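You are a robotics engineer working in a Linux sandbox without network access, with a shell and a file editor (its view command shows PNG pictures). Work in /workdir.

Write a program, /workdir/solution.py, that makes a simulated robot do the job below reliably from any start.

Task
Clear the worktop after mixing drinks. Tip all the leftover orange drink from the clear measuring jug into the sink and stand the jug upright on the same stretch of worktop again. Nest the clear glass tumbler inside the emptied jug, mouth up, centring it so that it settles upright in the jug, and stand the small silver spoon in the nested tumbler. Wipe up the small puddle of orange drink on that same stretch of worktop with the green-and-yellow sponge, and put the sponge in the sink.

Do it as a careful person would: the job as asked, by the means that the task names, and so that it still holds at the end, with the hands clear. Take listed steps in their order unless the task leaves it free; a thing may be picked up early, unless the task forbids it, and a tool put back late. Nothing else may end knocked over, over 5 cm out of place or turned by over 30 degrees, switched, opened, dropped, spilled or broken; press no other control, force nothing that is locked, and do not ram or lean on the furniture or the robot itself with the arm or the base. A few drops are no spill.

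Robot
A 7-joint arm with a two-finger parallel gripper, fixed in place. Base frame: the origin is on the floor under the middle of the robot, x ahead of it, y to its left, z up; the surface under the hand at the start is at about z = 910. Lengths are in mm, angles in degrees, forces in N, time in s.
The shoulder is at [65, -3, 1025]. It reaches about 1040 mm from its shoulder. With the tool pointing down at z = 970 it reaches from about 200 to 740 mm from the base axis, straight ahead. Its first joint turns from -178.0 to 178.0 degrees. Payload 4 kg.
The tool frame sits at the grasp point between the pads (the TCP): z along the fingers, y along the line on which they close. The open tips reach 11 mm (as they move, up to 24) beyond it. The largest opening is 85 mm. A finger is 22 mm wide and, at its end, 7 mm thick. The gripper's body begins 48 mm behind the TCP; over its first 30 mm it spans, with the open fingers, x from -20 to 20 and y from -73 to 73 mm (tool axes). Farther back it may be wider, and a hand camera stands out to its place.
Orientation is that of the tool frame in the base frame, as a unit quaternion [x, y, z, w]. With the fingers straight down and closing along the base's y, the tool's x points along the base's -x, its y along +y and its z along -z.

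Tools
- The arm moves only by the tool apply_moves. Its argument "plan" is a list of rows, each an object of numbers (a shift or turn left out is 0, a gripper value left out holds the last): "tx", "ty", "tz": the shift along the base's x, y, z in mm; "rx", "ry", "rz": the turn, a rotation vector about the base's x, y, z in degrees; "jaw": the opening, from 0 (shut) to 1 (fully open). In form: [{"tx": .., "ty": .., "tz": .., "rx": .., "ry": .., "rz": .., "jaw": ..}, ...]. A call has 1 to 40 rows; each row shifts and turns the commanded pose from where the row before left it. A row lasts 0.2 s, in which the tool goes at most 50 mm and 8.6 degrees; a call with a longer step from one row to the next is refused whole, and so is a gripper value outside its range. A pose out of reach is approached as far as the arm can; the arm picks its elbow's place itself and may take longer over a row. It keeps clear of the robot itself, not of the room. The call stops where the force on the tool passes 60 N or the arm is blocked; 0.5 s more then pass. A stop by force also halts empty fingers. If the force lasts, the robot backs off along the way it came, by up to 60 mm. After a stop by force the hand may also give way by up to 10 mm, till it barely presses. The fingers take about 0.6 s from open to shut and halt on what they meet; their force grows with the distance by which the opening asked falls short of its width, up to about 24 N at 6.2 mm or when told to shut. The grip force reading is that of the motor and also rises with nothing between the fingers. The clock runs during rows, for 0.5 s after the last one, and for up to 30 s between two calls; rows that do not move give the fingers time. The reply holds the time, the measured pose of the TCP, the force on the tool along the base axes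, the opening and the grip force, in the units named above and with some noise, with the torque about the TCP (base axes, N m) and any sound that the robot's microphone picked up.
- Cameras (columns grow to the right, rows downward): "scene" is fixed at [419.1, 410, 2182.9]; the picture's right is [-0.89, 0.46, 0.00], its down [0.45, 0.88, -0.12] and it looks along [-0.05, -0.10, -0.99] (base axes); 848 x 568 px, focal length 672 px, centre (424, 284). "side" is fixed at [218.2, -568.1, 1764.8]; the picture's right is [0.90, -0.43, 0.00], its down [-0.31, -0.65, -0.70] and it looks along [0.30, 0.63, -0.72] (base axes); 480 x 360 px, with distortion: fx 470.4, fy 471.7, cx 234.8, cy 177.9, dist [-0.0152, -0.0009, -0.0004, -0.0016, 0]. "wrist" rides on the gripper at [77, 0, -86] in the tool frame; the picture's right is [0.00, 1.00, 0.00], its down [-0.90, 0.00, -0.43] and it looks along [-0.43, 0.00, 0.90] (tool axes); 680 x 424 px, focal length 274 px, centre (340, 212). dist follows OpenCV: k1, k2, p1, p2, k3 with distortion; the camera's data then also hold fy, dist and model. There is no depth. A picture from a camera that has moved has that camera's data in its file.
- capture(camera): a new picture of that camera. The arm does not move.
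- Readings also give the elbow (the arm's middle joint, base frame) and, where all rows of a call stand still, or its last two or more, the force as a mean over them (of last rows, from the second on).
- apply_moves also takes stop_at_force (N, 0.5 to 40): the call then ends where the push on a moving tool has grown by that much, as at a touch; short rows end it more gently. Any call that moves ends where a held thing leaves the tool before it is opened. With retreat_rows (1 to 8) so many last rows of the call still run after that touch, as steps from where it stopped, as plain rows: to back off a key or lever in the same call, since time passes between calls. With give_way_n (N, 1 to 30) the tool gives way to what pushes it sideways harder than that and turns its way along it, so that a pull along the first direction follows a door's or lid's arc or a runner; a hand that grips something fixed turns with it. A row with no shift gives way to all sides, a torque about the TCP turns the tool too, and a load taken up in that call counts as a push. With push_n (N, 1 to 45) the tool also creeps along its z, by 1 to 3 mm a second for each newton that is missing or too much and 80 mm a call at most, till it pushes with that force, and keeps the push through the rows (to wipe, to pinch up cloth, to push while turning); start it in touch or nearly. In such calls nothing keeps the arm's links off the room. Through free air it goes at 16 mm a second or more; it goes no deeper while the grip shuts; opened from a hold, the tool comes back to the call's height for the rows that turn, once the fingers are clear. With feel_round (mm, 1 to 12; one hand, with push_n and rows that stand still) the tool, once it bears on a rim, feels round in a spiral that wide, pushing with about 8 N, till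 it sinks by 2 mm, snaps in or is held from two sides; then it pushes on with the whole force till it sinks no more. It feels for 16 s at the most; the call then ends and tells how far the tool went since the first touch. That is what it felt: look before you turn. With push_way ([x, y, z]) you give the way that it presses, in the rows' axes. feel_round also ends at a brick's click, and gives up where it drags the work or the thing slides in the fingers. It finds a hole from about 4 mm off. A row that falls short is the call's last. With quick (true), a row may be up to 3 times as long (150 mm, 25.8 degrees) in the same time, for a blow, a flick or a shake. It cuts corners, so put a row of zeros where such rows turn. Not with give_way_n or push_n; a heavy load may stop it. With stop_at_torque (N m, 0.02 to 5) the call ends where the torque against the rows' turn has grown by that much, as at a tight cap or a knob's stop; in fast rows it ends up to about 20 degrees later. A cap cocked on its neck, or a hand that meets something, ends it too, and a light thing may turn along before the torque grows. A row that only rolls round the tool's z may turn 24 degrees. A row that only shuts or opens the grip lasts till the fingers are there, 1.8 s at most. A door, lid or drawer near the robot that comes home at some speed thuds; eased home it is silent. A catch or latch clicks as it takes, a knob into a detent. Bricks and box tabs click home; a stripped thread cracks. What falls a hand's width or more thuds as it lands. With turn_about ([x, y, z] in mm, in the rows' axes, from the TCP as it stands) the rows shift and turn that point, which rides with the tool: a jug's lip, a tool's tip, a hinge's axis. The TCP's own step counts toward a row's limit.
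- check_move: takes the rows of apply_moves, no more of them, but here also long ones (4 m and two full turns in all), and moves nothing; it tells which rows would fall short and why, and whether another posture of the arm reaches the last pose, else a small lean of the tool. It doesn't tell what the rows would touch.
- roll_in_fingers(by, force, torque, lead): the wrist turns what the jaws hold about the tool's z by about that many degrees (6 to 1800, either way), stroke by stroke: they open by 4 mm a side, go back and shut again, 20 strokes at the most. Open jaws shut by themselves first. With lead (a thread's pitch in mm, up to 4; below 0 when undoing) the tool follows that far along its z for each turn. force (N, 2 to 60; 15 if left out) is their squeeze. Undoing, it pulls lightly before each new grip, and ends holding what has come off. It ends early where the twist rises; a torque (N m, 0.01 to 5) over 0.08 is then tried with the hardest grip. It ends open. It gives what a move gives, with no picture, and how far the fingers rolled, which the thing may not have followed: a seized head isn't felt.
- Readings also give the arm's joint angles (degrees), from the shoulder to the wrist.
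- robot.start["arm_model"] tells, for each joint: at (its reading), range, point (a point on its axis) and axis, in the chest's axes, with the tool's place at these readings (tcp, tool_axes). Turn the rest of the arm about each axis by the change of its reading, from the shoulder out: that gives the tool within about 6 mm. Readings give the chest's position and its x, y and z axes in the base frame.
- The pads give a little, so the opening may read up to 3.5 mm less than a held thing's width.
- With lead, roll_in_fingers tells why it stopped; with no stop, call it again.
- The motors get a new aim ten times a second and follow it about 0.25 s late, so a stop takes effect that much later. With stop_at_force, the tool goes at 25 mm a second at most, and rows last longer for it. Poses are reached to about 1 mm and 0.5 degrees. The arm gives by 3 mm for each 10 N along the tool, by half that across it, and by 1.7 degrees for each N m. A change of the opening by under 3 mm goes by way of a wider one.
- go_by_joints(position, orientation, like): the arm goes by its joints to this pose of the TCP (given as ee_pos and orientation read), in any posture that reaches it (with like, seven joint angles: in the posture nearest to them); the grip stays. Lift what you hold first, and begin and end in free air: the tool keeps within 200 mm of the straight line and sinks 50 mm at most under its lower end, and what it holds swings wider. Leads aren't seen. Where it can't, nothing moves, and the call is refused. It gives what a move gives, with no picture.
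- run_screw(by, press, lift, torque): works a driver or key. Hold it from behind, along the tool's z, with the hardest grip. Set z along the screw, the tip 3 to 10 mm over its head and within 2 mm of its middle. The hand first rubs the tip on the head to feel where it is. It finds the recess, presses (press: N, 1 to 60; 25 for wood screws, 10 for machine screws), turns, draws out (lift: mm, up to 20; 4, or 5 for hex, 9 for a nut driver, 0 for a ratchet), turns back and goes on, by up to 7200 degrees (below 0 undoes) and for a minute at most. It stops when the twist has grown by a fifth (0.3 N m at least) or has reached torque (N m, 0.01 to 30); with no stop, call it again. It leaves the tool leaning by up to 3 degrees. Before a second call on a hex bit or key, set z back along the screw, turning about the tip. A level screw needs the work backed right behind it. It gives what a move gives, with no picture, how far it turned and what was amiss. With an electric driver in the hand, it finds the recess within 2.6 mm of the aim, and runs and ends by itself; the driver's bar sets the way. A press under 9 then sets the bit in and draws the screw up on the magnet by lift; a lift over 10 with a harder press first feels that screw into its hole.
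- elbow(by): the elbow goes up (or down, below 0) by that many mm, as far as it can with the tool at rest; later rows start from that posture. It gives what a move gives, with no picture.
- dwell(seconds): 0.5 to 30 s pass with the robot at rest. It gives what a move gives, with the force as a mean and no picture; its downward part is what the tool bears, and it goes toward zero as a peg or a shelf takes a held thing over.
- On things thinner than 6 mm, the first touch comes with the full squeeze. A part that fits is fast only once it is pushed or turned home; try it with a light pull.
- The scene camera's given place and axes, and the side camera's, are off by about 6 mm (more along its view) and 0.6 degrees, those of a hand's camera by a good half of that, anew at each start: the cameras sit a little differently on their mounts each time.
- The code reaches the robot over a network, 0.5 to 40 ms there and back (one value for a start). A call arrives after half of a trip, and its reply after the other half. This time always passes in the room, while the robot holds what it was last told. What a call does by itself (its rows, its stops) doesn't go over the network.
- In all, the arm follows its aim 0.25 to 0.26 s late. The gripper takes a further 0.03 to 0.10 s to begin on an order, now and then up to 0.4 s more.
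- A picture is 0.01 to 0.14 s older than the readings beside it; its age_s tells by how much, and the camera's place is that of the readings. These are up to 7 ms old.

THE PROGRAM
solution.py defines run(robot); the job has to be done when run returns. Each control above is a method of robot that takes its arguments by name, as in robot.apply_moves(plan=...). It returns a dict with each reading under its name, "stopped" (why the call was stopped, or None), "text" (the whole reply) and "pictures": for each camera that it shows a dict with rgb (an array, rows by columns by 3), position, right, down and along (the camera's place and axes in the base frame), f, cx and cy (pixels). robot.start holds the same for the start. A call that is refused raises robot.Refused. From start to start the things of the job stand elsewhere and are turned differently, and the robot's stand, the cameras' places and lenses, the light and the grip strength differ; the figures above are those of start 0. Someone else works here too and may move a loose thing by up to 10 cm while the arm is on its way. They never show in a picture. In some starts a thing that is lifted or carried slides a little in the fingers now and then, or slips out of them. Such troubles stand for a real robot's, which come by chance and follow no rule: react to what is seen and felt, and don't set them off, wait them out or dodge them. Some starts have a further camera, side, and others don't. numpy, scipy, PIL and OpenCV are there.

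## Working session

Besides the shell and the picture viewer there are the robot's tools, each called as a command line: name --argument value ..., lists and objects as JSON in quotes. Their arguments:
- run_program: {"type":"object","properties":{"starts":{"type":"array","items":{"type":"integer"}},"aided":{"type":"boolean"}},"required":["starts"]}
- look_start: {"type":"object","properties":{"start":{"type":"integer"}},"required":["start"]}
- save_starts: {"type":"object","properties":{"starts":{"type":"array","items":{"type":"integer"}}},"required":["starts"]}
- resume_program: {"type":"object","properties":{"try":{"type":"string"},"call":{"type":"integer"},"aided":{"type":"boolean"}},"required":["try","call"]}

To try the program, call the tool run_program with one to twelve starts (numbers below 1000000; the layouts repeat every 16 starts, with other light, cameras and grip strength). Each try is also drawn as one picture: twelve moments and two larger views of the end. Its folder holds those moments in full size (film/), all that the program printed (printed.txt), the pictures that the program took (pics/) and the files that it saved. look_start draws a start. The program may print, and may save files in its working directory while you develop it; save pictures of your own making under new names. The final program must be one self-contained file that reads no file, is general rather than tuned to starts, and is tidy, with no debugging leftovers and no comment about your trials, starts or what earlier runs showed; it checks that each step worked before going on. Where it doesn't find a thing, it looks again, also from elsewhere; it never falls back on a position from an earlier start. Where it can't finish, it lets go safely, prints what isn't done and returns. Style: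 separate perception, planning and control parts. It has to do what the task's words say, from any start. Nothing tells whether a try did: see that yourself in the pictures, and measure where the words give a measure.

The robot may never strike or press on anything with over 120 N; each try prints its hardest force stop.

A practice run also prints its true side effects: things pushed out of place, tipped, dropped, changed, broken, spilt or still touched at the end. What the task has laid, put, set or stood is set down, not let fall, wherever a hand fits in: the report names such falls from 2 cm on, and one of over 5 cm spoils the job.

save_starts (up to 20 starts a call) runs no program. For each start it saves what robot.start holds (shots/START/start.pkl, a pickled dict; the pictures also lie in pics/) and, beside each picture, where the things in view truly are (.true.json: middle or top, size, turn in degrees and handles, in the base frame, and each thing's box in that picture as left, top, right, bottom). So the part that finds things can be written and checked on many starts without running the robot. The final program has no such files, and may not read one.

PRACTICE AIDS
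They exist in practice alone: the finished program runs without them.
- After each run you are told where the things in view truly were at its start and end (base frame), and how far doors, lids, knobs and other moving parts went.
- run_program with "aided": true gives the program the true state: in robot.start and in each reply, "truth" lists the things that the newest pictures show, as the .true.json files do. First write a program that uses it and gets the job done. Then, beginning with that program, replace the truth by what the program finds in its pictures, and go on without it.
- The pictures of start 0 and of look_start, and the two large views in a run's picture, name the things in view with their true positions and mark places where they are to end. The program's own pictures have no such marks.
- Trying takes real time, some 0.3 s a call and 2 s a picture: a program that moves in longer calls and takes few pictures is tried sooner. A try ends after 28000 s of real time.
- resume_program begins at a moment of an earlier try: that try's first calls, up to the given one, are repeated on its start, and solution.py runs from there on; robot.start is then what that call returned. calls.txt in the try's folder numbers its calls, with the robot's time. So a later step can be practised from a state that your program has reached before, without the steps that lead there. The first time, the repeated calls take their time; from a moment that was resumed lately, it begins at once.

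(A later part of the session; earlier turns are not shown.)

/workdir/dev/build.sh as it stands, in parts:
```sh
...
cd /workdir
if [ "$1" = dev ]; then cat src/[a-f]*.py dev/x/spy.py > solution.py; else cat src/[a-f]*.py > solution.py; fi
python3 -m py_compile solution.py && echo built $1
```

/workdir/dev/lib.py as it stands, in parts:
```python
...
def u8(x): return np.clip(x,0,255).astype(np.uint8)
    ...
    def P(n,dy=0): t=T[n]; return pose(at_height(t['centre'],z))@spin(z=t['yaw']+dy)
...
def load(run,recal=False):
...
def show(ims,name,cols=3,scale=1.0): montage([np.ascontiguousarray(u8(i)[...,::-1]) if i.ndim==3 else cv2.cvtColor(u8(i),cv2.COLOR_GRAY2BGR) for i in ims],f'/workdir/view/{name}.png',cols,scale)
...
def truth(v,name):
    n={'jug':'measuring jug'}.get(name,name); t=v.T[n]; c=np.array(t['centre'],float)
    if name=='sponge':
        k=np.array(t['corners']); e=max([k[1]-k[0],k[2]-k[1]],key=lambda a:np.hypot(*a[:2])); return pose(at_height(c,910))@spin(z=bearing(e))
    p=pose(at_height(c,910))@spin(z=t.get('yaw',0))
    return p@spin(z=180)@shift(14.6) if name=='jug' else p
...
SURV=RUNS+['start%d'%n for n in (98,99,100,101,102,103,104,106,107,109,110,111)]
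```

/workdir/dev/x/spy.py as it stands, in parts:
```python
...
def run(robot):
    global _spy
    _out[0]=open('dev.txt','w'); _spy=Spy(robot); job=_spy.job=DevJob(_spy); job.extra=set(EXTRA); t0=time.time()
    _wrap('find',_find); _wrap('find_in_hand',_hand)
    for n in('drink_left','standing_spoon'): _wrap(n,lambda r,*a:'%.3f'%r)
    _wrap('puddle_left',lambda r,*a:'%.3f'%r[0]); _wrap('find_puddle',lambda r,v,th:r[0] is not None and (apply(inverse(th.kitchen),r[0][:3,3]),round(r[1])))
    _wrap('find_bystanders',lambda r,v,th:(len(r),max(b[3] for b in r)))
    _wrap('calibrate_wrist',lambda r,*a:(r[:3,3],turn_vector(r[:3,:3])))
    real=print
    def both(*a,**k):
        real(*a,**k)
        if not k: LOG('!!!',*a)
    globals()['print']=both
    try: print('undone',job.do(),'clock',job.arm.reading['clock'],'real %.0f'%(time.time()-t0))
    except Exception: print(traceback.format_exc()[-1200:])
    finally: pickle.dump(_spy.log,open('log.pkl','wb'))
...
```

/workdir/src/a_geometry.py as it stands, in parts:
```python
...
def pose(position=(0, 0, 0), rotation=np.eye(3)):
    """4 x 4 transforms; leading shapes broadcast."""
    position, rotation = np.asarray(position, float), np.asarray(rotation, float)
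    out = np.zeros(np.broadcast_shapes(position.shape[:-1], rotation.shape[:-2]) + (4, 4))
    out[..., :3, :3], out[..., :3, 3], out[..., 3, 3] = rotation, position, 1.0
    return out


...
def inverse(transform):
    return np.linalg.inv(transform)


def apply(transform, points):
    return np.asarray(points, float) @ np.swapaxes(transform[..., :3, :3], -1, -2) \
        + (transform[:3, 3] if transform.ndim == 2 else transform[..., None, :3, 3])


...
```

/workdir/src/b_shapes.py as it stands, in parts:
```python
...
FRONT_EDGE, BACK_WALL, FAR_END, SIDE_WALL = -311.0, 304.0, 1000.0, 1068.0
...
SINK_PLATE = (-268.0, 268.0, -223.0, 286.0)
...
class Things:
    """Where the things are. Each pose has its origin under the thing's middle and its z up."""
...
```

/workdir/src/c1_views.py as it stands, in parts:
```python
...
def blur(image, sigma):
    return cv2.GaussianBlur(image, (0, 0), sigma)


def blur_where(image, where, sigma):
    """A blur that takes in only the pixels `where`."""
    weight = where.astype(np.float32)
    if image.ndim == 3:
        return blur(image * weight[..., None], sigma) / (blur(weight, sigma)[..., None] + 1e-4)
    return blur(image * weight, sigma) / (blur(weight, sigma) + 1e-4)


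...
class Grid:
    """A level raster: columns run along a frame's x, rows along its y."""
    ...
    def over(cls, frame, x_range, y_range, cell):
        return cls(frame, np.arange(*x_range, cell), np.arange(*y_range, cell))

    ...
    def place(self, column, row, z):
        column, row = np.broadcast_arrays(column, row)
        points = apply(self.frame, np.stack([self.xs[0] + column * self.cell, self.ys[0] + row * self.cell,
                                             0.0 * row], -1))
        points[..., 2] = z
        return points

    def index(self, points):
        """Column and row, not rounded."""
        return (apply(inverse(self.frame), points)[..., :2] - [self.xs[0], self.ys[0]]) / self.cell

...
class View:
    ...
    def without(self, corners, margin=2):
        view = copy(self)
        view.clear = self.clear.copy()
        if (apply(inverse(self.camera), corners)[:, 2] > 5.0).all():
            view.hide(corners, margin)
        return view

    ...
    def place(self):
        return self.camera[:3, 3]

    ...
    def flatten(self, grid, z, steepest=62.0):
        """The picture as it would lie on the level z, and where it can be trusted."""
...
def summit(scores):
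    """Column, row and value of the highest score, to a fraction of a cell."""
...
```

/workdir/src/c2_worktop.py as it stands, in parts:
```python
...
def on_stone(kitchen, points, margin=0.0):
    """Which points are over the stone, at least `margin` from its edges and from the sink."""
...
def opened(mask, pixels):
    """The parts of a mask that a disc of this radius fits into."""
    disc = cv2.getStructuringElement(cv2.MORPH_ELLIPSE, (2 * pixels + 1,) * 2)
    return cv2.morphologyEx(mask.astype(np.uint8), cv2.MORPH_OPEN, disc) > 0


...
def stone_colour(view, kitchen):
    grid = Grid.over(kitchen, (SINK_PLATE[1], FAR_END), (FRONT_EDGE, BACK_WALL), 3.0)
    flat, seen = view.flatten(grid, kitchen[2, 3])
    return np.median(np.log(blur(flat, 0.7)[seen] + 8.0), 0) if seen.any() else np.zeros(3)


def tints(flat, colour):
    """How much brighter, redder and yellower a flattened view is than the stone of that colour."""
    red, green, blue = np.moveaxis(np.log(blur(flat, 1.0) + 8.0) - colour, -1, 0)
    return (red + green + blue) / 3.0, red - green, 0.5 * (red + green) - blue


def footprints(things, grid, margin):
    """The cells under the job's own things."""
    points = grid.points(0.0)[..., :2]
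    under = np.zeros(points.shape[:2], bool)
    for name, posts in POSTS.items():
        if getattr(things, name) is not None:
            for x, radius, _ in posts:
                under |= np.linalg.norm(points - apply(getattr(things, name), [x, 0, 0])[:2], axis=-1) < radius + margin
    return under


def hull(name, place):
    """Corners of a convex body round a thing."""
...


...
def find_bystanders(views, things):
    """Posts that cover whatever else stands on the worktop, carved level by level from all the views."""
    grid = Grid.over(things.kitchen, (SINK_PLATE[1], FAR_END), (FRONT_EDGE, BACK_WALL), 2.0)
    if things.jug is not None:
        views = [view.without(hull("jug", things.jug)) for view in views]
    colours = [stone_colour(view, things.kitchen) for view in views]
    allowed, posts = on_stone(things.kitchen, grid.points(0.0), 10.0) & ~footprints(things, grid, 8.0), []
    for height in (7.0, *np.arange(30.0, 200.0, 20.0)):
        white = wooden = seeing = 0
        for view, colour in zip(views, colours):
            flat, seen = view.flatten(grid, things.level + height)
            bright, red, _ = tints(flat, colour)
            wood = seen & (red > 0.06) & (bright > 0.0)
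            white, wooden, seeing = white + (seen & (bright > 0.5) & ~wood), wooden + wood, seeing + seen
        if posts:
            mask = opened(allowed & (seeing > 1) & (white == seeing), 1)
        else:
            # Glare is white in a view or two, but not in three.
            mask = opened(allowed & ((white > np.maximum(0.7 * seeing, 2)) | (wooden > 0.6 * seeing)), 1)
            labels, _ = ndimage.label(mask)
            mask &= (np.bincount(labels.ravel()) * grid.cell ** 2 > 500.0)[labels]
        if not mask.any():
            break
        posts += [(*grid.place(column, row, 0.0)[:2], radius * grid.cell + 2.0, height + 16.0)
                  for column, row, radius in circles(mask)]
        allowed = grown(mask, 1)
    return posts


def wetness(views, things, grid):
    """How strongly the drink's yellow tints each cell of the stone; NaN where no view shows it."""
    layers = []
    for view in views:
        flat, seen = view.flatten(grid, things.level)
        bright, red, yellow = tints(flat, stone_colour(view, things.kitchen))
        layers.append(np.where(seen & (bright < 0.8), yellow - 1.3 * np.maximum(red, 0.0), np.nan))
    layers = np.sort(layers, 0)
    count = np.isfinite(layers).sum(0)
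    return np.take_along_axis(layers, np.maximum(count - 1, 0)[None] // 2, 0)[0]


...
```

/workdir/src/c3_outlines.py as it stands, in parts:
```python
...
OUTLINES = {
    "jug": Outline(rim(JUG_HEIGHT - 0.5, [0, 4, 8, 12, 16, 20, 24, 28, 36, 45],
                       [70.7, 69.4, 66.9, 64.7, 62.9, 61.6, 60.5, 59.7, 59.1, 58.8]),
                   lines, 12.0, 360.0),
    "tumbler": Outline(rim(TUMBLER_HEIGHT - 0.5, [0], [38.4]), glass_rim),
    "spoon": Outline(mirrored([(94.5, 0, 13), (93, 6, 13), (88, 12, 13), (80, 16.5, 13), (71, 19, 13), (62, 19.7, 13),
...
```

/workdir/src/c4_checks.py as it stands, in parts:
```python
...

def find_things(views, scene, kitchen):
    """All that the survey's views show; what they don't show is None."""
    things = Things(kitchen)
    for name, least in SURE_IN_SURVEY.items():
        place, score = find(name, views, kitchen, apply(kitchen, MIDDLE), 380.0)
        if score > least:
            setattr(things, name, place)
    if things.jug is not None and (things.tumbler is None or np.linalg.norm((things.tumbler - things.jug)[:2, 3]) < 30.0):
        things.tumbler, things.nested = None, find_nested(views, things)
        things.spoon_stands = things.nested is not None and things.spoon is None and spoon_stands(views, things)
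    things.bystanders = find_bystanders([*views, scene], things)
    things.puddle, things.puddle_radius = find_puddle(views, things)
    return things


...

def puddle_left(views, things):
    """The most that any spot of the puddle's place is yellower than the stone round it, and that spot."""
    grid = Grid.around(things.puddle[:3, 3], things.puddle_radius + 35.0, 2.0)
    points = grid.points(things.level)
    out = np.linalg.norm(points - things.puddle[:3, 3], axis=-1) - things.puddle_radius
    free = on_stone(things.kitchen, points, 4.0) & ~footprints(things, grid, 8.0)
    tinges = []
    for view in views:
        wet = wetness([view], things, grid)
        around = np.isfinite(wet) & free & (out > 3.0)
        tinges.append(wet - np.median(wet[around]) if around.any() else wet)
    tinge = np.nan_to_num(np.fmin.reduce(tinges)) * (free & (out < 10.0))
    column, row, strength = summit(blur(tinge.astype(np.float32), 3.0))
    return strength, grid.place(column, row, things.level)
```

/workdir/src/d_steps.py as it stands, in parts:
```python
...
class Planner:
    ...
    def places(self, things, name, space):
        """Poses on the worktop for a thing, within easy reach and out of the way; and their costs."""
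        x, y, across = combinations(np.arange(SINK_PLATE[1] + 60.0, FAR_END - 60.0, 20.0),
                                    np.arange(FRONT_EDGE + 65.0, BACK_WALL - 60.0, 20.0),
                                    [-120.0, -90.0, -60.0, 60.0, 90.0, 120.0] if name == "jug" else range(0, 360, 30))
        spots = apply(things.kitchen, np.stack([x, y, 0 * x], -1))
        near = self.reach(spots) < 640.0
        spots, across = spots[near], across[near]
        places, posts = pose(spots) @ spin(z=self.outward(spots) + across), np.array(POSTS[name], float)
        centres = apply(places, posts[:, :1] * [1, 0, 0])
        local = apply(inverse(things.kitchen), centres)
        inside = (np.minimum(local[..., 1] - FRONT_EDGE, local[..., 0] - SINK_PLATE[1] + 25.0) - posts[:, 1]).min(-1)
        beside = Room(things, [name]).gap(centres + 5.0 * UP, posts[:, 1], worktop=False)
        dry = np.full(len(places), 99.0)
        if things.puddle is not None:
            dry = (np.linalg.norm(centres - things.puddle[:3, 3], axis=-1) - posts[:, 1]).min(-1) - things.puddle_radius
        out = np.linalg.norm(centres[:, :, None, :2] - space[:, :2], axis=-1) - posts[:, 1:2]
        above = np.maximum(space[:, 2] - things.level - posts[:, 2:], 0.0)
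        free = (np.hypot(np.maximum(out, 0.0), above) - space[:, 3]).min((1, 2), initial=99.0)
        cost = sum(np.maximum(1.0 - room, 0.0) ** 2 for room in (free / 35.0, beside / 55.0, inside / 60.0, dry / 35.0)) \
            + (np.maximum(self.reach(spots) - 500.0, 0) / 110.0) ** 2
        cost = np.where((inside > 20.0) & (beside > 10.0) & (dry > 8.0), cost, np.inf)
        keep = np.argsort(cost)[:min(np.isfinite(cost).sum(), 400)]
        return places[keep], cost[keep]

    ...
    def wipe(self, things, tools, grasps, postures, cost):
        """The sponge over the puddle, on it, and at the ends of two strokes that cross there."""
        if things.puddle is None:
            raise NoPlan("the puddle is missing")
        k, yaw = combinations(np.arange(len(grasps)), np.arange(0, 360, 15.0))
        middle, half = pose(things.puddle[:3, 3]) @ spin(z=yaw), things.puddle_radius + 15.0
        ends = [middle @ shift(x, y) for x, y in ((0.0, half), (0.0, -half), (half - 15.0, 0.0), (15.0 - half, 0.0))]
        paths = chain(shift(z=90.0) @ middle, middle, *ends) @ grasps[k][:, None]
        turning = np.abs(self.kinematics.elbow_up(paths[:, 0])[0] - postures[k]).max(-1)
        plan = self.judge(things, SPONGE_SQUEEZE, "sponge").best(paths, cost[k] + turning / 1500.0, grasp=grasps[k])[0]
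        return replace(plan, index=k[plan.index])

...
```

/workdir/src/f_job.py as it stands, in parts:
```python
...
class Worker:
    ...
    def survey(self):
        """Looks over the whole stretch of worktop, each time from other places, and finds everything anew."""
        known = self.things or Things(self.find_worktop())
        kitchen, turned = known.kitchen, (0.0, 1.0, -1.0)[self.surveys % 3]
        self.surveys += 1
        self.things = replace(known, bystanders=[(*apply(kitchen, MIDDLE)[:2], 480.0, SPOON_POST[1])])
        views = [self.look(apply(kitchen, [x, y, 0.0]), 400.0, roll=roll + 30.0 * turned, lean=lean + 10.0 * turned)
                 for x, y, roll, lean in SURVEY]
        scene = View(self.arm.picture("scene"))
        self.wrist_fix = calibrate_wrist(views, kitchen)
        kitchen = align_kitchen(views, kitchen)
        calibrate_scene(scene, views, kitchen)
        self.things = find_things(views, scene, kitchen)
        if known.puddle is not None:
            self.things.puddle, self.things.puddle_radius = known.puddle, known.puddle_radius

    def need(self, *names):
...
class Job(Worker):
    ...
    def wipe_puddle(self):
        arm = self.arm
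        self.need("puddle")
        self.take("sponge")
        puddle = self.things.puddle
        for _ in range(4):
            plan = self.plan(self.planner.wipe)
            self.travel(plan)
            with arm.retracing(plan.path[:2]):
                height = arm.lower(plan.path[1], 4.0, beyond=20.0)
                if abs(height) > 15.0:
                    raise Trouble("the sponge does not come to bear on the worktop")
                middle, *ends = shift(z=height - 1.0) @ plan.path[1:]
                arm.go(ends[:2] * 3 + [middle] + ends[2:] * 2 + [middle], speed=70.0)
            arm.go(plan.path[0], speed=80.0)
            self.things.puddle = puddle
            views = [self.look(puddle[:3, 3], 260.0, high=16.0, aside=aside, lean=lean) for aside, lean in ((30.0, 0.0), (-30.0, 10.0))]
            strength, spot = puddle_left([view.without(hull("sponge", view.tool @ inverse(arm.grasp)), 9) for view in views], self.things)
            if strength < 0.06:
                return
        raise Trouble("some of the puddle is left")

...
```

View /workdir/view/a.png

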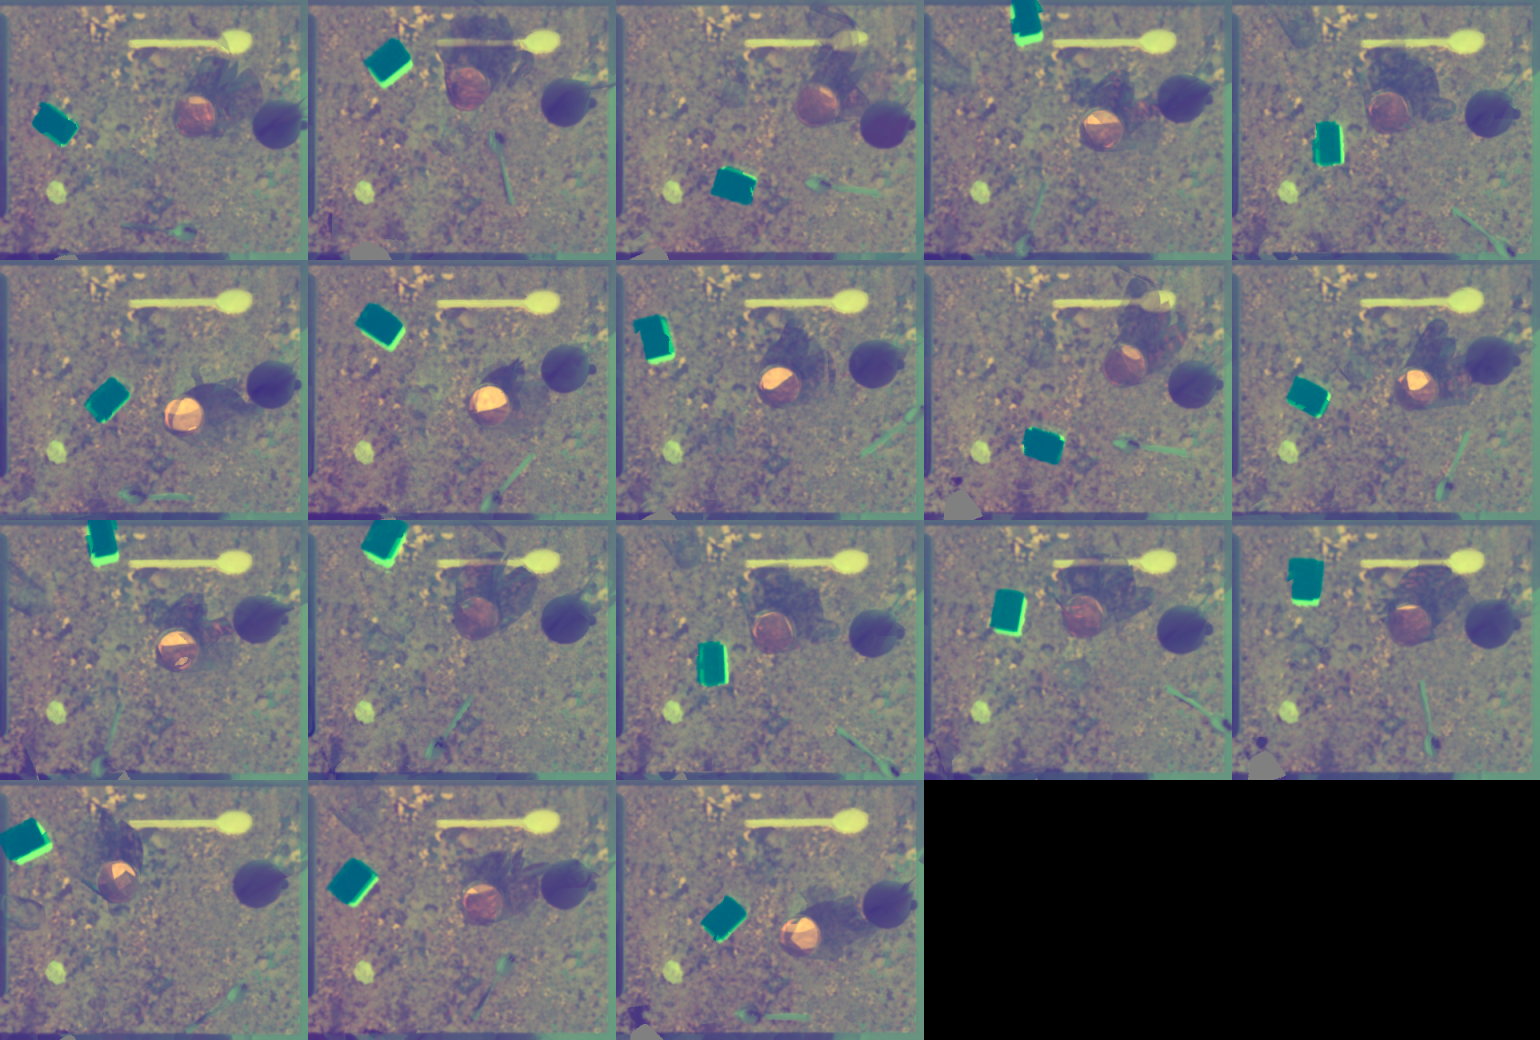

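```bash
cd /workdir && python3 - <<'E'
def sub(path, old, new, count=1):
    s=open(path).read()
    assert s.count(old)==1, (path, old, s.count(old))
    open(path,'w').write(s.replace(old,new))
W='src/c2_worktop.py'
sub(W,'''    """How much brighter, redder and yellower a flattened view is than the stone of that colour."""
    red, green, blue = np.moveaxis(np.log(blur(flat, 1.0) + 8.0) - colour, -1, 0)
    return (red + green + blue) / 3.0, red - green, 0.5 * (red + green) - blue
''','''    """How much brighter a flattened view is than stone of that colour, and how much more amber,
    which is the hue both of wood and of a film of the drink."""
    red, green, blue = np.moveaxis(np.log(blur(flat, 1.0) + 8.0) - colour, -1, 0)
    yellow = 0.5 * (red + green) - blue
    return (red + green + blue) / 3.0, np.minimum(yellow, 0.3) - 2.0 * np.abs(red - green - 0.45 * yellow)
''')
sub(W,'''    """The cells under the job's own things."""
    points = grid.points(0.0)[..., :2]
    under = np.zeros(points.shape[:2], bool)
''','''    """The cells under the job's own things."""
    points = grid.points(0.0)[..., :2]
    under = np.zeros(points.shape[:2], bool)
''')
sub(W,'''    for height in (7.0,''','''    if things.puddle is not None:
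        allowed &= np.linalg.norm(grid.points(things.level) - things.puddle[:3, 3], axis=-1) > things.puddle_radius + 5.0
    for height in (7.0,''')
sub(W,'''            bright, red, _ = tints(flat, colour)
            wood = seen & (red > 0.06) & (bright > 0.0)
''','''            bright, amber = tints(flat, colour)
            wood = seen & (amber > 0.1) & (bright > 0.0)
''')
s=open(W).read(); a=s.index('def wetness(')
s=s[:a]+'''def median_tints(views, things, grid):
    """The tints of each cell of the stone, as most views show them; 0 where none does."""
    layers = []
    for view in views:
        flat, seen = view.flatten(grid, things.level)
        layers.append(np.where(seen, tints(flat, stone_colour(view, things.kitchen)), np.nan))
    layers = np.sort(layers, 0)
    middle = np.maximum(np.isfinite(layers).sum(0) - 1, 0) // 2
    return np.nan_to_num(np.take_along_axis(layers, middle[None], 0)[0]).astype(np.float32)


def find_puddle(views, things):
    """The puddle's pose, or None, and its radius. Unlike wood, it is darker than the stone round it."""
    grid = Grid.over(things.kitchen, (SINK_PLATE[1], FAR_END), (FRONT_EDGE, BACK_WALL), 2.0)
    free = on_stone(things.kitchen, grid.points(things.level), 4.0) & ~footprints(things, grid, 8.0)
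    bright, amber = median_tints(views, things, grid)
    paler = np.maximum(blur(bright, 3.0) - blur_where(bright, free, 20.0), 0.0)
    column, row, strength = summit(blur(np.maximum(amber - 1.5 * paler, 0.0) * free, 6.0))
    if strength < 0.07:
        return None, 0.0
    stain = opened(free & (blur(amber, 1.0) > 0.08), 2).astype(np.uint8)
    labels, _ = ndimage.label(cv2.circle(stain, (round(column), round(row)), 5, 1, -1))
    rows, columns = np.nonzero(labels == labels[round(row), round(column)])
    (column, row), radius = cv2.minEnclosingCircle(np.column_stack([columns, rows]).astype(np.float32))
    return pose(grid.place(column, row, things.level)), radius * grid.cell
'''
open(W,'w').write(s)
C='src/c4_checks.py'
sub(C,'''def find_things(views, scene, kitchen):
    """All that the survey's views show; what they don't show is None."""
    things = Things(kitchen)
''','''def find_things(views, scene, kitchen, known):
    """All that the survey's views show; what they don't show is None. A puddle stays where it is known to be."""
    things = Things(kitchen, puddle=known.puddle, puddle_radius=known.puddle_radius)
''')
sub(C,'''    things.bystanders = find_bystanders([*views, scene], things)
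    things.puddle, things.puddle_radius = find_puddle(views, things)
''','''    if things.puddle is None:
        things.puddle, things.puddle_radius = find_puddle(views, things)
    things.bystanders = find_bystanders([*views, scene], things)
''')
s=open(C).read(); a=s.index('def puddle_left(')
s=s[:a]+'''def puddle_left(views, things):
    """The most that any spot of the puddle's place is more amber than the stone round it, in all views."""
    grid = Grid.around(things.puddle[:3, 3], things.puddle_radius + 35.0, 2.0)
    points = grid.points(things.level)
    out = np.linalg.norm(points - things.puddle[:3, 3], axis=-1) - things.puddle_radius
    free = on_stone(things.kitchen, points, 4.0) & ~footprints(things, grid, 8.0)
    tinges = []
    for view in views:
        flat, seen = view.flatten(grid, things.level)
        amber, around = tints(flat, stone_colour(view, things.kitchen))[1], seen & free & (out > 3.0)
        tinges.append(np.where(seen, amber - (np.median(amber[around]) if around.any() else 0.0), np.nan))
    tinge = np.nan_to_num(np.fmin.reduce(tinges)) * (free & (out < 10.0))
    return blur(tinge.astype(np.float32), 2.5).max()
'''
open(C,'w').write(s)
J='src/f_job.py'
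sub(J,'''        self.things = find_things(views, scene, kitchen)
        if known.puddle is not None:
            self.things.puddle, self.things.puddle_radius = known.puddle, known.puddle_radius
''','''        self.things = find_things(views, scene, kitchen, known)
''')
sub(J,'''            self.things.puddle = puddle
''','')
sub(J,'''            strength, spot = puddle_left([view.without(hull("sponge", view.tool @ inverse(arm.grasp)), 9) for view in views], self.things)
            if strength < 0.06:
''','''            views = [view.without(hull("sponge", view.tool @ inverse(arm.grasp)), 9) for view in views]
            if puddle_left(views, self.things) < 0.1:
''')
sub('dev/x/spy.py',"'%.3f'%r[0])","'%.3f'%r)")
E
cat > dev/q5.py <<'E'
from lib import *
from multiprocessing import Pool
cv2.setNumThreads(1)
def one(r):
    R=load(r); th=Things(R.K,**{n:truth(R.survey[-1],n) for n in OUTLINES}); Ki=inverse(R.K)
    grid = Grid.over(R.K, (SINK_PLATE[1], FAR_END), (FRONT_EDGE, BACK_WALL), 2.0); o=[]
    for t in (th,Things(R.K)):
        free = on_stone(R.K, grid.points(910.), 4.0) & ~footprints(t, grid, 8.0)
        bright, amber = median_tints(R.survey, t, grid); paler = np.maximum(blur(bright, 3.0) - blur_where(bright, free, 20.0), 0.0)
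        m=blur(np.maximum(amber - 1.5 * paler, 0.0) * free, 6.0); d=np.linalg.norm(apply(Ki,grid.points(910.))-[393,-160,0],axis=-1); o.append('true %.3f false %.3f'%(m[d<30].max(),m[d>50].max()))
    th.puddle,th.puddle_radius=find_puddle(R.survey,th); th.bystanders=find_bystanders(R.survey+[R.scene],th)
    g=Grid.over(R.K,(250,1020),(-330,320),2.); im=np.ascontiguousarray(u8(R.S[0].flatten(g,915)[0]*1.3))
    for x,y,rad,h in th.bystanders+[(*th.puddle[:2,3],th.puddle_radius,0)]: cv2.circle(im,tuple(g.index(np.array([x,y,0])).round().astype(int).tolist()),int(rad/2),(0,255,255) if h<30 else (255,0,255),1)
    return ' '.join([r,*o,str(apply(Ki,th.puddle[:3,3])),'r%.0f'%th.puddle_radius,'n%d top %d'%(len(th.bystanders),max(b[3] for b in th.bystanders))]),im[::-1]
ims=[]
with Pool(2) as P:
    for l,im in P.imap(one,sys.argv[1:] or SURV): print(l,flush=True); ims.append(im)
show(ims,'a',5,0.85)
E
OMP_NUM_THREADS=1 OPENBLAS_NUM_THREADS=1 timeout 560 python3 dev/q5.py
```

```text
start16 true 0.160 false 0.087 true 0.160 false 0.087 [ 394.  -160.3    0. ] r29 n31 top 146
start17 true 0.174 false 0.058 true 0.174 false 0.058 [ 394. -160.    0.] r29 n21 top 126
start20 true 0.170 false 0.045 true 0.170 false 0.044 [ 393.9 -159.1    0. ] r30 n26 top 166
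start22 true 0.163 false 0.065 true 0.163 false 0.065 [ 391.4 -160.9    0. ] r29 n22 top 146
start24 true 0.174 false 0.088 true 0.173 false 0.088 [ 393.5 -159.4    0. ] r30 n22 top 146
start31 true 0.169 false 0.072 true 0.169 false 0.072 [ 393.9 -159.1    0. ] r30 n26 top 166
start98 true 0.158 false 0.046 true 0.158 false 0.046 [ 392.1 -160.6    0. ] r29 n23 top 146
start99 true 0.150 false 0.082 true 0.149 false 0.082 [ 393.5 -157.7    0. ] r30 n23 top 146
start100 true 0.169 false 0.040 true 0.169 false 0.040 [ 394.8 -159.1    0. ] r30 n26 top 146
start101 true 0.168 false 0.077 true 0.167 false 0.077 [ 393.7 -158.2    0. ] r31 n23 top 126
start102 true 0.155 false 0.058 true 0.155 false 0.058 [ 391.7 -161.5    0. ] r30 n23 top 146
start103 true 0.165 false 0.078 true 0.165 false 0.078 [ 393.4 -158.9    0. ] r29 n23 top 146
start104 true 0.173 false 0.089 true 0.172 false 0.089 [ 395.1 -158.3    0. ] r30 n23 top 146
start106 true 0.171 false 0.071 true 0.171 false 0.071 [ 395.8 -158.5    0. ] r31 n23 top 146
start107 true 0.170 false 0.088 true 0.170 false 0.088 [ 392.1 -159.5    0. ] r30 n23 top 146
start109 true 0.165 false 0.058 true 0.166 false 0.058 [ 391.6 -161.3    0. ] r30 n23 top 126
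start110 true 0.150 false 0.066 true 0.150 false 0.066 [ 392.4 -160.4    0. ] r29 n23 top 126
start111 true 0.173 false 0.047 true 0.173 false 0.047 [ 396. -159.    0.] r31 n31 top 166
```

```bash
cd /workdir && ls && wc -l src/*.py dev/x/*.py && cat dev/build.sh && ls runs | tail -20
```

```text
__pycache__
dev
pics
runs
shots
solution.py
src
start0
view
   100 src/a_geometry.py
    61 src/b_shapes.py
   228 src/c1_views.py
   170 src/c2_worktop.py
   209 src/c3_outlines.py
    82 src/c4_checks.py
   214 src/d_planning.py
   342 src/d_steps.py
   133 src/e_control.py
   337 src/f_job.py
    57 dev/x/base.py
    28 dev/x/e1.py
    23 dev/x/e2.py
    32 dev/x/e3.py
    61 dev/x/e4.py
    42 dev/x/e5.py
    95 dev/x/job0.py
    77 dev/x/spy.py
     9 dev/x/survey_only.py
  2300 total
#!/bin/bash
# build.sh [dev]
cd /workdir
if [ "$1" = dev ]; then cat src/[a-f]*.py dev/x/spy.py > solution.py; else cat src/[a-f]*.py > solution.py; fi
python3 -m py_compile solution.py && echo built $1
007_start12
008_start16
008_start17
008_start20
008_start22
008_start24
008_start31
009_start33
010_start100
010_start101
010_start102
010_start103
010_start104
010_start106
010_start107
010_start109
010_start110
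010_start111
010_start98
010_start99
```

```bash
cd /workdir && cat src/f_job.py
```

```text
# =============================================================================================
# The job
# =============================================================================================

# Where the survey looks, in the kitchen frame, and the camera's roll and lean.
SURVEY = [(570, -150, -70, -10), (780, -200, -50, 10), (830, -60, 20, 25), (640, 30, 0, 15), (430, 90, 0, 15),
          (390, -110, 60, 0)]
SLIDE = {"jug": 18.0, "tumbler": 12.0, "spoon": 15.0}       # the least change of a hold that the camera can tell
ATTEMPTS = 8


class Worker:
    """Looks, picks up and sets down, and keeps track of where the things are."""

    def __init__(self, robot):
        self.arm, self.planner = Arm(robot), Planner(robot.start)
        self.things, self.wrist_fix, self.surveys = None, np.eye(4), 0

    # ---- Looking

    def snap(self):
        return View(self.arm.picture("wrist"), self.arm.opening, self.wrist_fix)

    def look(self, target, distance, **how):
        self.travel(self.planner.view(self.things, self.arm.held, self.arm.grasp, target, distance, **how))
        return self.snap()

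    def find_worktop(self):
        views = [View(self.arm.picture("scene"))]
        for angle in (60.0, -120.0, 60.0):
            kitchen = find_kitchen(views)
            if kitchen is not None:
                return kitchen
            self.arm.go(self.arm.aim @ spin(z=angle))
            views.append(self.snap())
        raise Trouble("the worktop is not to be seen")

    def survey(self):
        """Looks over the whole stretch of worktop, each time from other places, and finds everything anew."""
        known = self.things or Things(self.find_worktop())
        kitchen, turned = known.kitchen, (0.0, 1.0, -1.0)[self.surveys % 3]
        self.surveys += 1
        self.things = replace(known, bystanders=[(*apply(kitchen, MIDDLE)[:2], 480.0, SPOON_POST[1])])
        views = [self.look(apply(kitchen, [x, y, 0.0]), 400.0, roll=roll + 30.0 * turned, lean=lean + 10.0 * turned)
                 for x, y, roll, lean in SURVEY]
        scene = View(self.arm.picture("scene"))
        self.wrist_fix = calibrate_wrist(views, kitchen)
        kitchen = align_kitchen(views, kitchen)
        calibrate_scene(scene, views, kitchen)
        self.things = find_things(views, scene, kitchen, known)

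    def need(self, *names):
        for name in names:
            if getattr(self.things, name) is None:
                raise Trouble(f"the {name} is not to be seen")

    def relocate(self, name, view):
        """Finds a thing again in one view. Returns the move that has carried it there, and how far."""
        before, place = getattr(self.things, name), find_again(name, view, self.things)
        if place is None:
            raise Trouble(f"the {name} is not where it was")
        setattr(self.things, name, place)
        return place @ inverse(before), apart(before, place)

    def has_slid(self, view):
        """Whether the held thing has moved in the fingers; if so, the new hold is taken over."""
        arm = self.arm
        if arm.held not in SLIDE:
            return False
        grasp, score = find_in_hand(arm.held, view, arm.pose, arm.grasp)
        if score < SURE_WHERE_EXPECTED or apart(inverse(grasp), inverse(arm.grasp)) < SLIDE[arm.held]:
            return False
        arm.grasp = grasp
        return True

    # ---- Moving

    def travel(self, plan):
        """To the start of a plan."""
        arm = self.arm
        for joints in self.planner.route(self.things, arm.joints, plan.joints[0], arm.opening, arm.held, arm.grasp)[:-1]:
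            arm.swing(self.planner.kinematics.frames(joints)[2], joints)
        arm.swing(plan.path[0], plan.joints[0])

    def rise(self):
        with suppress(NoPlan):
            self.arm.go(self.planner.way_up(self.things, self.arm.aim, self.arm.joints, self.arm.opening).path)

    def plan(self, step):
        """The plan for a step with the thing as it is held now."""
        arm = self.arm
        return step(self.things, arm.aim[None], arm.grasp[None], arm.joints[None], np.zeros(1))

    def aimed(self, path, name):
        """The path of a pick, put right by a look at the thing."""
        move, distance = self.relocate(name, self.snap())
        if distance > 20.0:
            raise Trouble(f"the {name} has moved")
        return move @ path

    def pick_up(self, name, pick):
        arm = self.arm
        arm.set_fingers(OPENINGS[name])
        self.travel(pick)
        path = self.aimed(pick.path, name)
        with arm.retracing(path[:2]):
            if arm.feel([path[0], between(path[0], path[1], 3)[1]], 4.0):
                raise Trouble(f"the hand touched something on its way to the {name}")
            path = self.aimed(path, name)
            if name == "spoon":
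                missed = arm.lower(path[1], 3.0, beyond=5.0, speed=8.0) > 5.0
            else:
                missed = arm.feel(path[1], 3.0 if name == "tumbler" else 8.0, speed=18.0)
            if missed:
                raise Trouble(f"the fingers came down on the {name}")
            arm.close_on(name, getattr(self.things, name))
        arm.go(path[2], speed=40.0, rest=0)
        arm.go(path[3:], speed=80.0)
        self.has_slid(self.snap())

    def take(self, name):
        """Picks a thing up for its step; where it stands badly for that, brings it to a better place first."""
        for patience in (2.0, np.inf, np.inf):
            if self.arm.held == name:
                return
            self.need(name)
            pick, direct = self.planner.pick(self.things, name, patience)
            self.pick_up(name, pick)
            if not direct:
                self.put(self.planner.bring_near)
        if self.arm.held != name:
            raise NoPlan(f"the {name} cannot be taken for its step")

    def put(self, choose_way):
        """Stands the held thing on the worktop, by the way that the planner's `choose_way` gives."""
        arm, name = self.arm, self.arm.held
        for _ in range(5):
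            path = choose_way(self.things, name, arm.aim, arm.grasp, arm.joints).path
            place = path[-1] @ inverse(arm.grasp)
            arm.go(path[:-2])
            if self.has_slid(self.snap()):
                continue
            if arm.lower(path[-1], 2.5, beyond=25.0) < 8.0:
                arm.let_go()
                setattr(self.things, name, place)
                arm.go(backed_off(arm.aim, STANDOFF), speed=50.0)
                self.relocate(name, self.snap())
                return
            arm.go(path[-3], speed=60.0)
            if not self.has_slid(self.snap()):
                self.things.bystanders.append((*place[:2, 3], 10.0, 20.0))
        raise Trouble(f"the {name} does not come to stand")

    def clear_hand(self):
        """Sets down whatever is held, at a good place or else right where it is, and raises the hand."""
        arm = self.arm
        if arm.held:
            with suppress(Trouble, NoPlan):
                self.put(self.planner.bring_near)
        if arm.held:
            arm.feel(pose(at_height(arm.aim[:3, 3], self.things.level - SINK_DEPTH), arm.aim[:3, :3]), 2.5)
            arm.let_go()
            arm.go(backed_off(arm.aim, STANDOFF), speed=50.0)
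        if self.things:
            self.rise()


class Job(Worker):
    """The steps. Each one ends with a check, and can be begun again after trouble."""

    def empty_jug(self):
        arm = self.arm
        self.take("jug")
        for _ in range(5):
            path = self.plan(self.planner.pour).path
            arm.go(path[:10])
            if self.has_slid(self.snap()):
                continue
            with arm.retracing(path[9:]):
                arm.go(path[10:14], turning=25.0, rest=0)
                arm.go(path[14:], turning=12.0)
                arm.rest(3.0)
            arm.go(path[-2:8:-1])
            view = self.snap()
            self.has_slid(view)
            if drink_left(view, arm.pose @ inverse(arm.grasp)) < 0.15:
                return
        raise Trouble("there is still drink in the jug")

    def move_jug(self):
        if self.arm.held != "jug":
            self.pick_up("jug", self.planner.picks_to_fetch(self.things, "jug")[0])
        self.put(self.planner.stand_jug)

    def stand_jug(self):
        self.need("jug")
        if self.arm.held or self.planner.outlook(self.things) > 5.0:
            self.move_jug()

    def take_for_jug(self, name):
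        """Like take; where the jug stands badly for the step, that is moved first."""
        self.need("jug")
        try:
            self.take(name)
        except NoPlan:
            if self.arm.held:
                raise
            self.move_jug()
            self.take(name)

    def see_nested(self, view):
        self.relocate("jug", view)
        self.things.tumbler, self.things.nested = None, find_nested([view], self.things)
        if self.things.nested is None:
            raise Trouble("the tumbler does not stand in the jug")

    def nest_tumbler(self):
        arm = self.arm
        if self.things.nested is not None:
            return
        self.take_for_jug("tumbler")
        for _ in range(6):
            path, jug = self.plan(self.planner.nest).path, self.things.jug
            arm.go(path[:9], speed=100.0)
            view = self.snap()
            slid, (_, moved) = self.has_slid(view), self.relocate("jug", view)
            if slid or moved > 8.0:
                continue
            path = pose((self.things.jug - jug)[:3, 3]) @ path[8:]
            with arm.retracing(path):
                if arm.lower(path, 3.0, beyond=45.0) < 0.0:
                    arm.let_go()
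            arm.go(path[::-1][1:], speed=60.0)
            if not arm.held:
                return self.see_nested(self.snap())
        raise Trouble("the tumbler does not go into the jug")

    def stand_spoon(self):
        arm = self.arm
        if self.things.spoon_stands:
            return
        self.need("nested")
        self.take_for_jug("spoon")
        for _ in range(5):
            plan = self.plan(self.planner.stand)
            self.travel(plan)
            if self.has_slid(self.snap()):
                continue
            with arm.retracing(plan.path):
                if abs(arm.lower(plan.path, 1.5, beyond=12.0)) < 8.0:
                    break
            arm.back_along(plan.path)
            if not self.has_slid(self.snap()):
                self.see_nested(self.look(self.things.jug[:3, 3] + 100.0 * UP, 270.0))
        else:
            raise Trouble("the spoon does not go into the tumbler")
        arm.let_go()
        arm.go([arm.aim @ shift(z=-60.0), shift(z=50.0) @ arm.aim @ shift(z=-60.0)], speed=40.0)
        self.things.spoon, self.things.spoon_stands = None, True
        views = [self.look(self.things.jug[:3, 3] + 100.0 * UP, 270.0, lean=lean) for lean in (35.0, 0.0)]
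        self.see_nested(views[-1])
        if not spoon_stands(views, self.things):
            raise Trouble("the spoon does not stand in the tumbler")

    def wipe_puddle(self):
        arm = self.arm
        self.need("puddle")
        self.take("sponge")
        puddle = self.things.puddle
        for _ in range(4):
            plan = self.plan(self.planner.wipe)
            self.travel(plan)
            with arm.retracing(plan.path[:2]):
                height = arm.lower(plan.path[1], 4.0, beyond=20.0)
                if abs(height) > 15.0:
                    raise Trouble("the sponge does not come to bear on the worktop")
                middle, *ends = shift(z=height - 1.0) @ plan.path[1:]
                arm.go(ends[:2] * 3 + [middle] + ends[2:] * 2 + [middle], speed=70.0)
            arm.go(plan.path[0], speed=80.0)
            views = [self.look(puddle[:3, 3], 260.0, high=16.0, aside=aside, lean=lean) for aside, lean in ((30.0, 0.0), (-30.0, 10.0))]
            views = [view.without(hull("sponge", view.tool @ inverse(arm.grasp)), 9) for view in views]
            if puddle_left(views, self.things) < 0.1:
                return
        raise Trouble("some of the puddle is left")

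    def lay_sponge_in_sink(self):
        arm, kitchen = self.arm, self.things.kitchen
        if arm.held or self.things.sponge is not None:
            self.take("sponge")
            plan = self.planner.into_sink(self.things, arm.grasp, arm.joints)
            self.travel(plan)
            with arm.retracing(plan.path):
                arm.go(shift(z=45.0) @ plan.path[-1], speed=100.0)
                if arm.lower(plan.path[-1], 2.0, beyond=20.0) > 20.0:
                    raise Trouble("the sponge met something in the sink")
                arm.let_go()
            arm.go(plan.path[0])
            self.things.sponge = None
        if not sponge_in_sink(self.look(apply(kitchen, [0.0, -40.0, -SINK_DEPTH]), 420.0), kitchen):
            raise Trouble("the sponge is not to be seen in the sink")

    def attempt(self, step, afresh):
        """Tries a step till it works. After trouble the hand is cleared and everything is looked at anew."""
        for _ in range(ATTEMPTS):
            try:
                if afresh:
                    self.clear_hand()
                    self.survey()
                step()
                return True
            except (Trouble, NoPlan) as trouble:
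                print(f"Trouble: {trouble}")
                afresh = True
        return False

    def do(self):
        """Returns what isn't done. A step that fails takes the rest of its chore with it."""
        chores = [[(self.empty_jug, "tip the drink into the sink"), (self.stand_jug, "stand the jug on the worktop"),
                   (self.nest_tumbler, "nest the tumbler in the jug"), (self.stand_spoon, "stand the spoon in the tumbler")],
                  [(self.wipe_puddle, "wipe up the puddle"), (self.lay_sponge_in_sink, "put the sponge in the sink")]]
        undone, afresh = [], True
        for chore in chores:
            for k, (step, _) in enumerate(chore):
                afresh = not self.attempt(step, afresh)
                if afresh:
                    undone += [words for _, words in chore[k:]]
                    break
        with suppress(Trouble):
            self.clear_hand()
        return undone


def run(robot):
    undone = Job(robot).do()
    print("Not done: " + "; ".join(undone) + "." if undone else "The job is done.")
```

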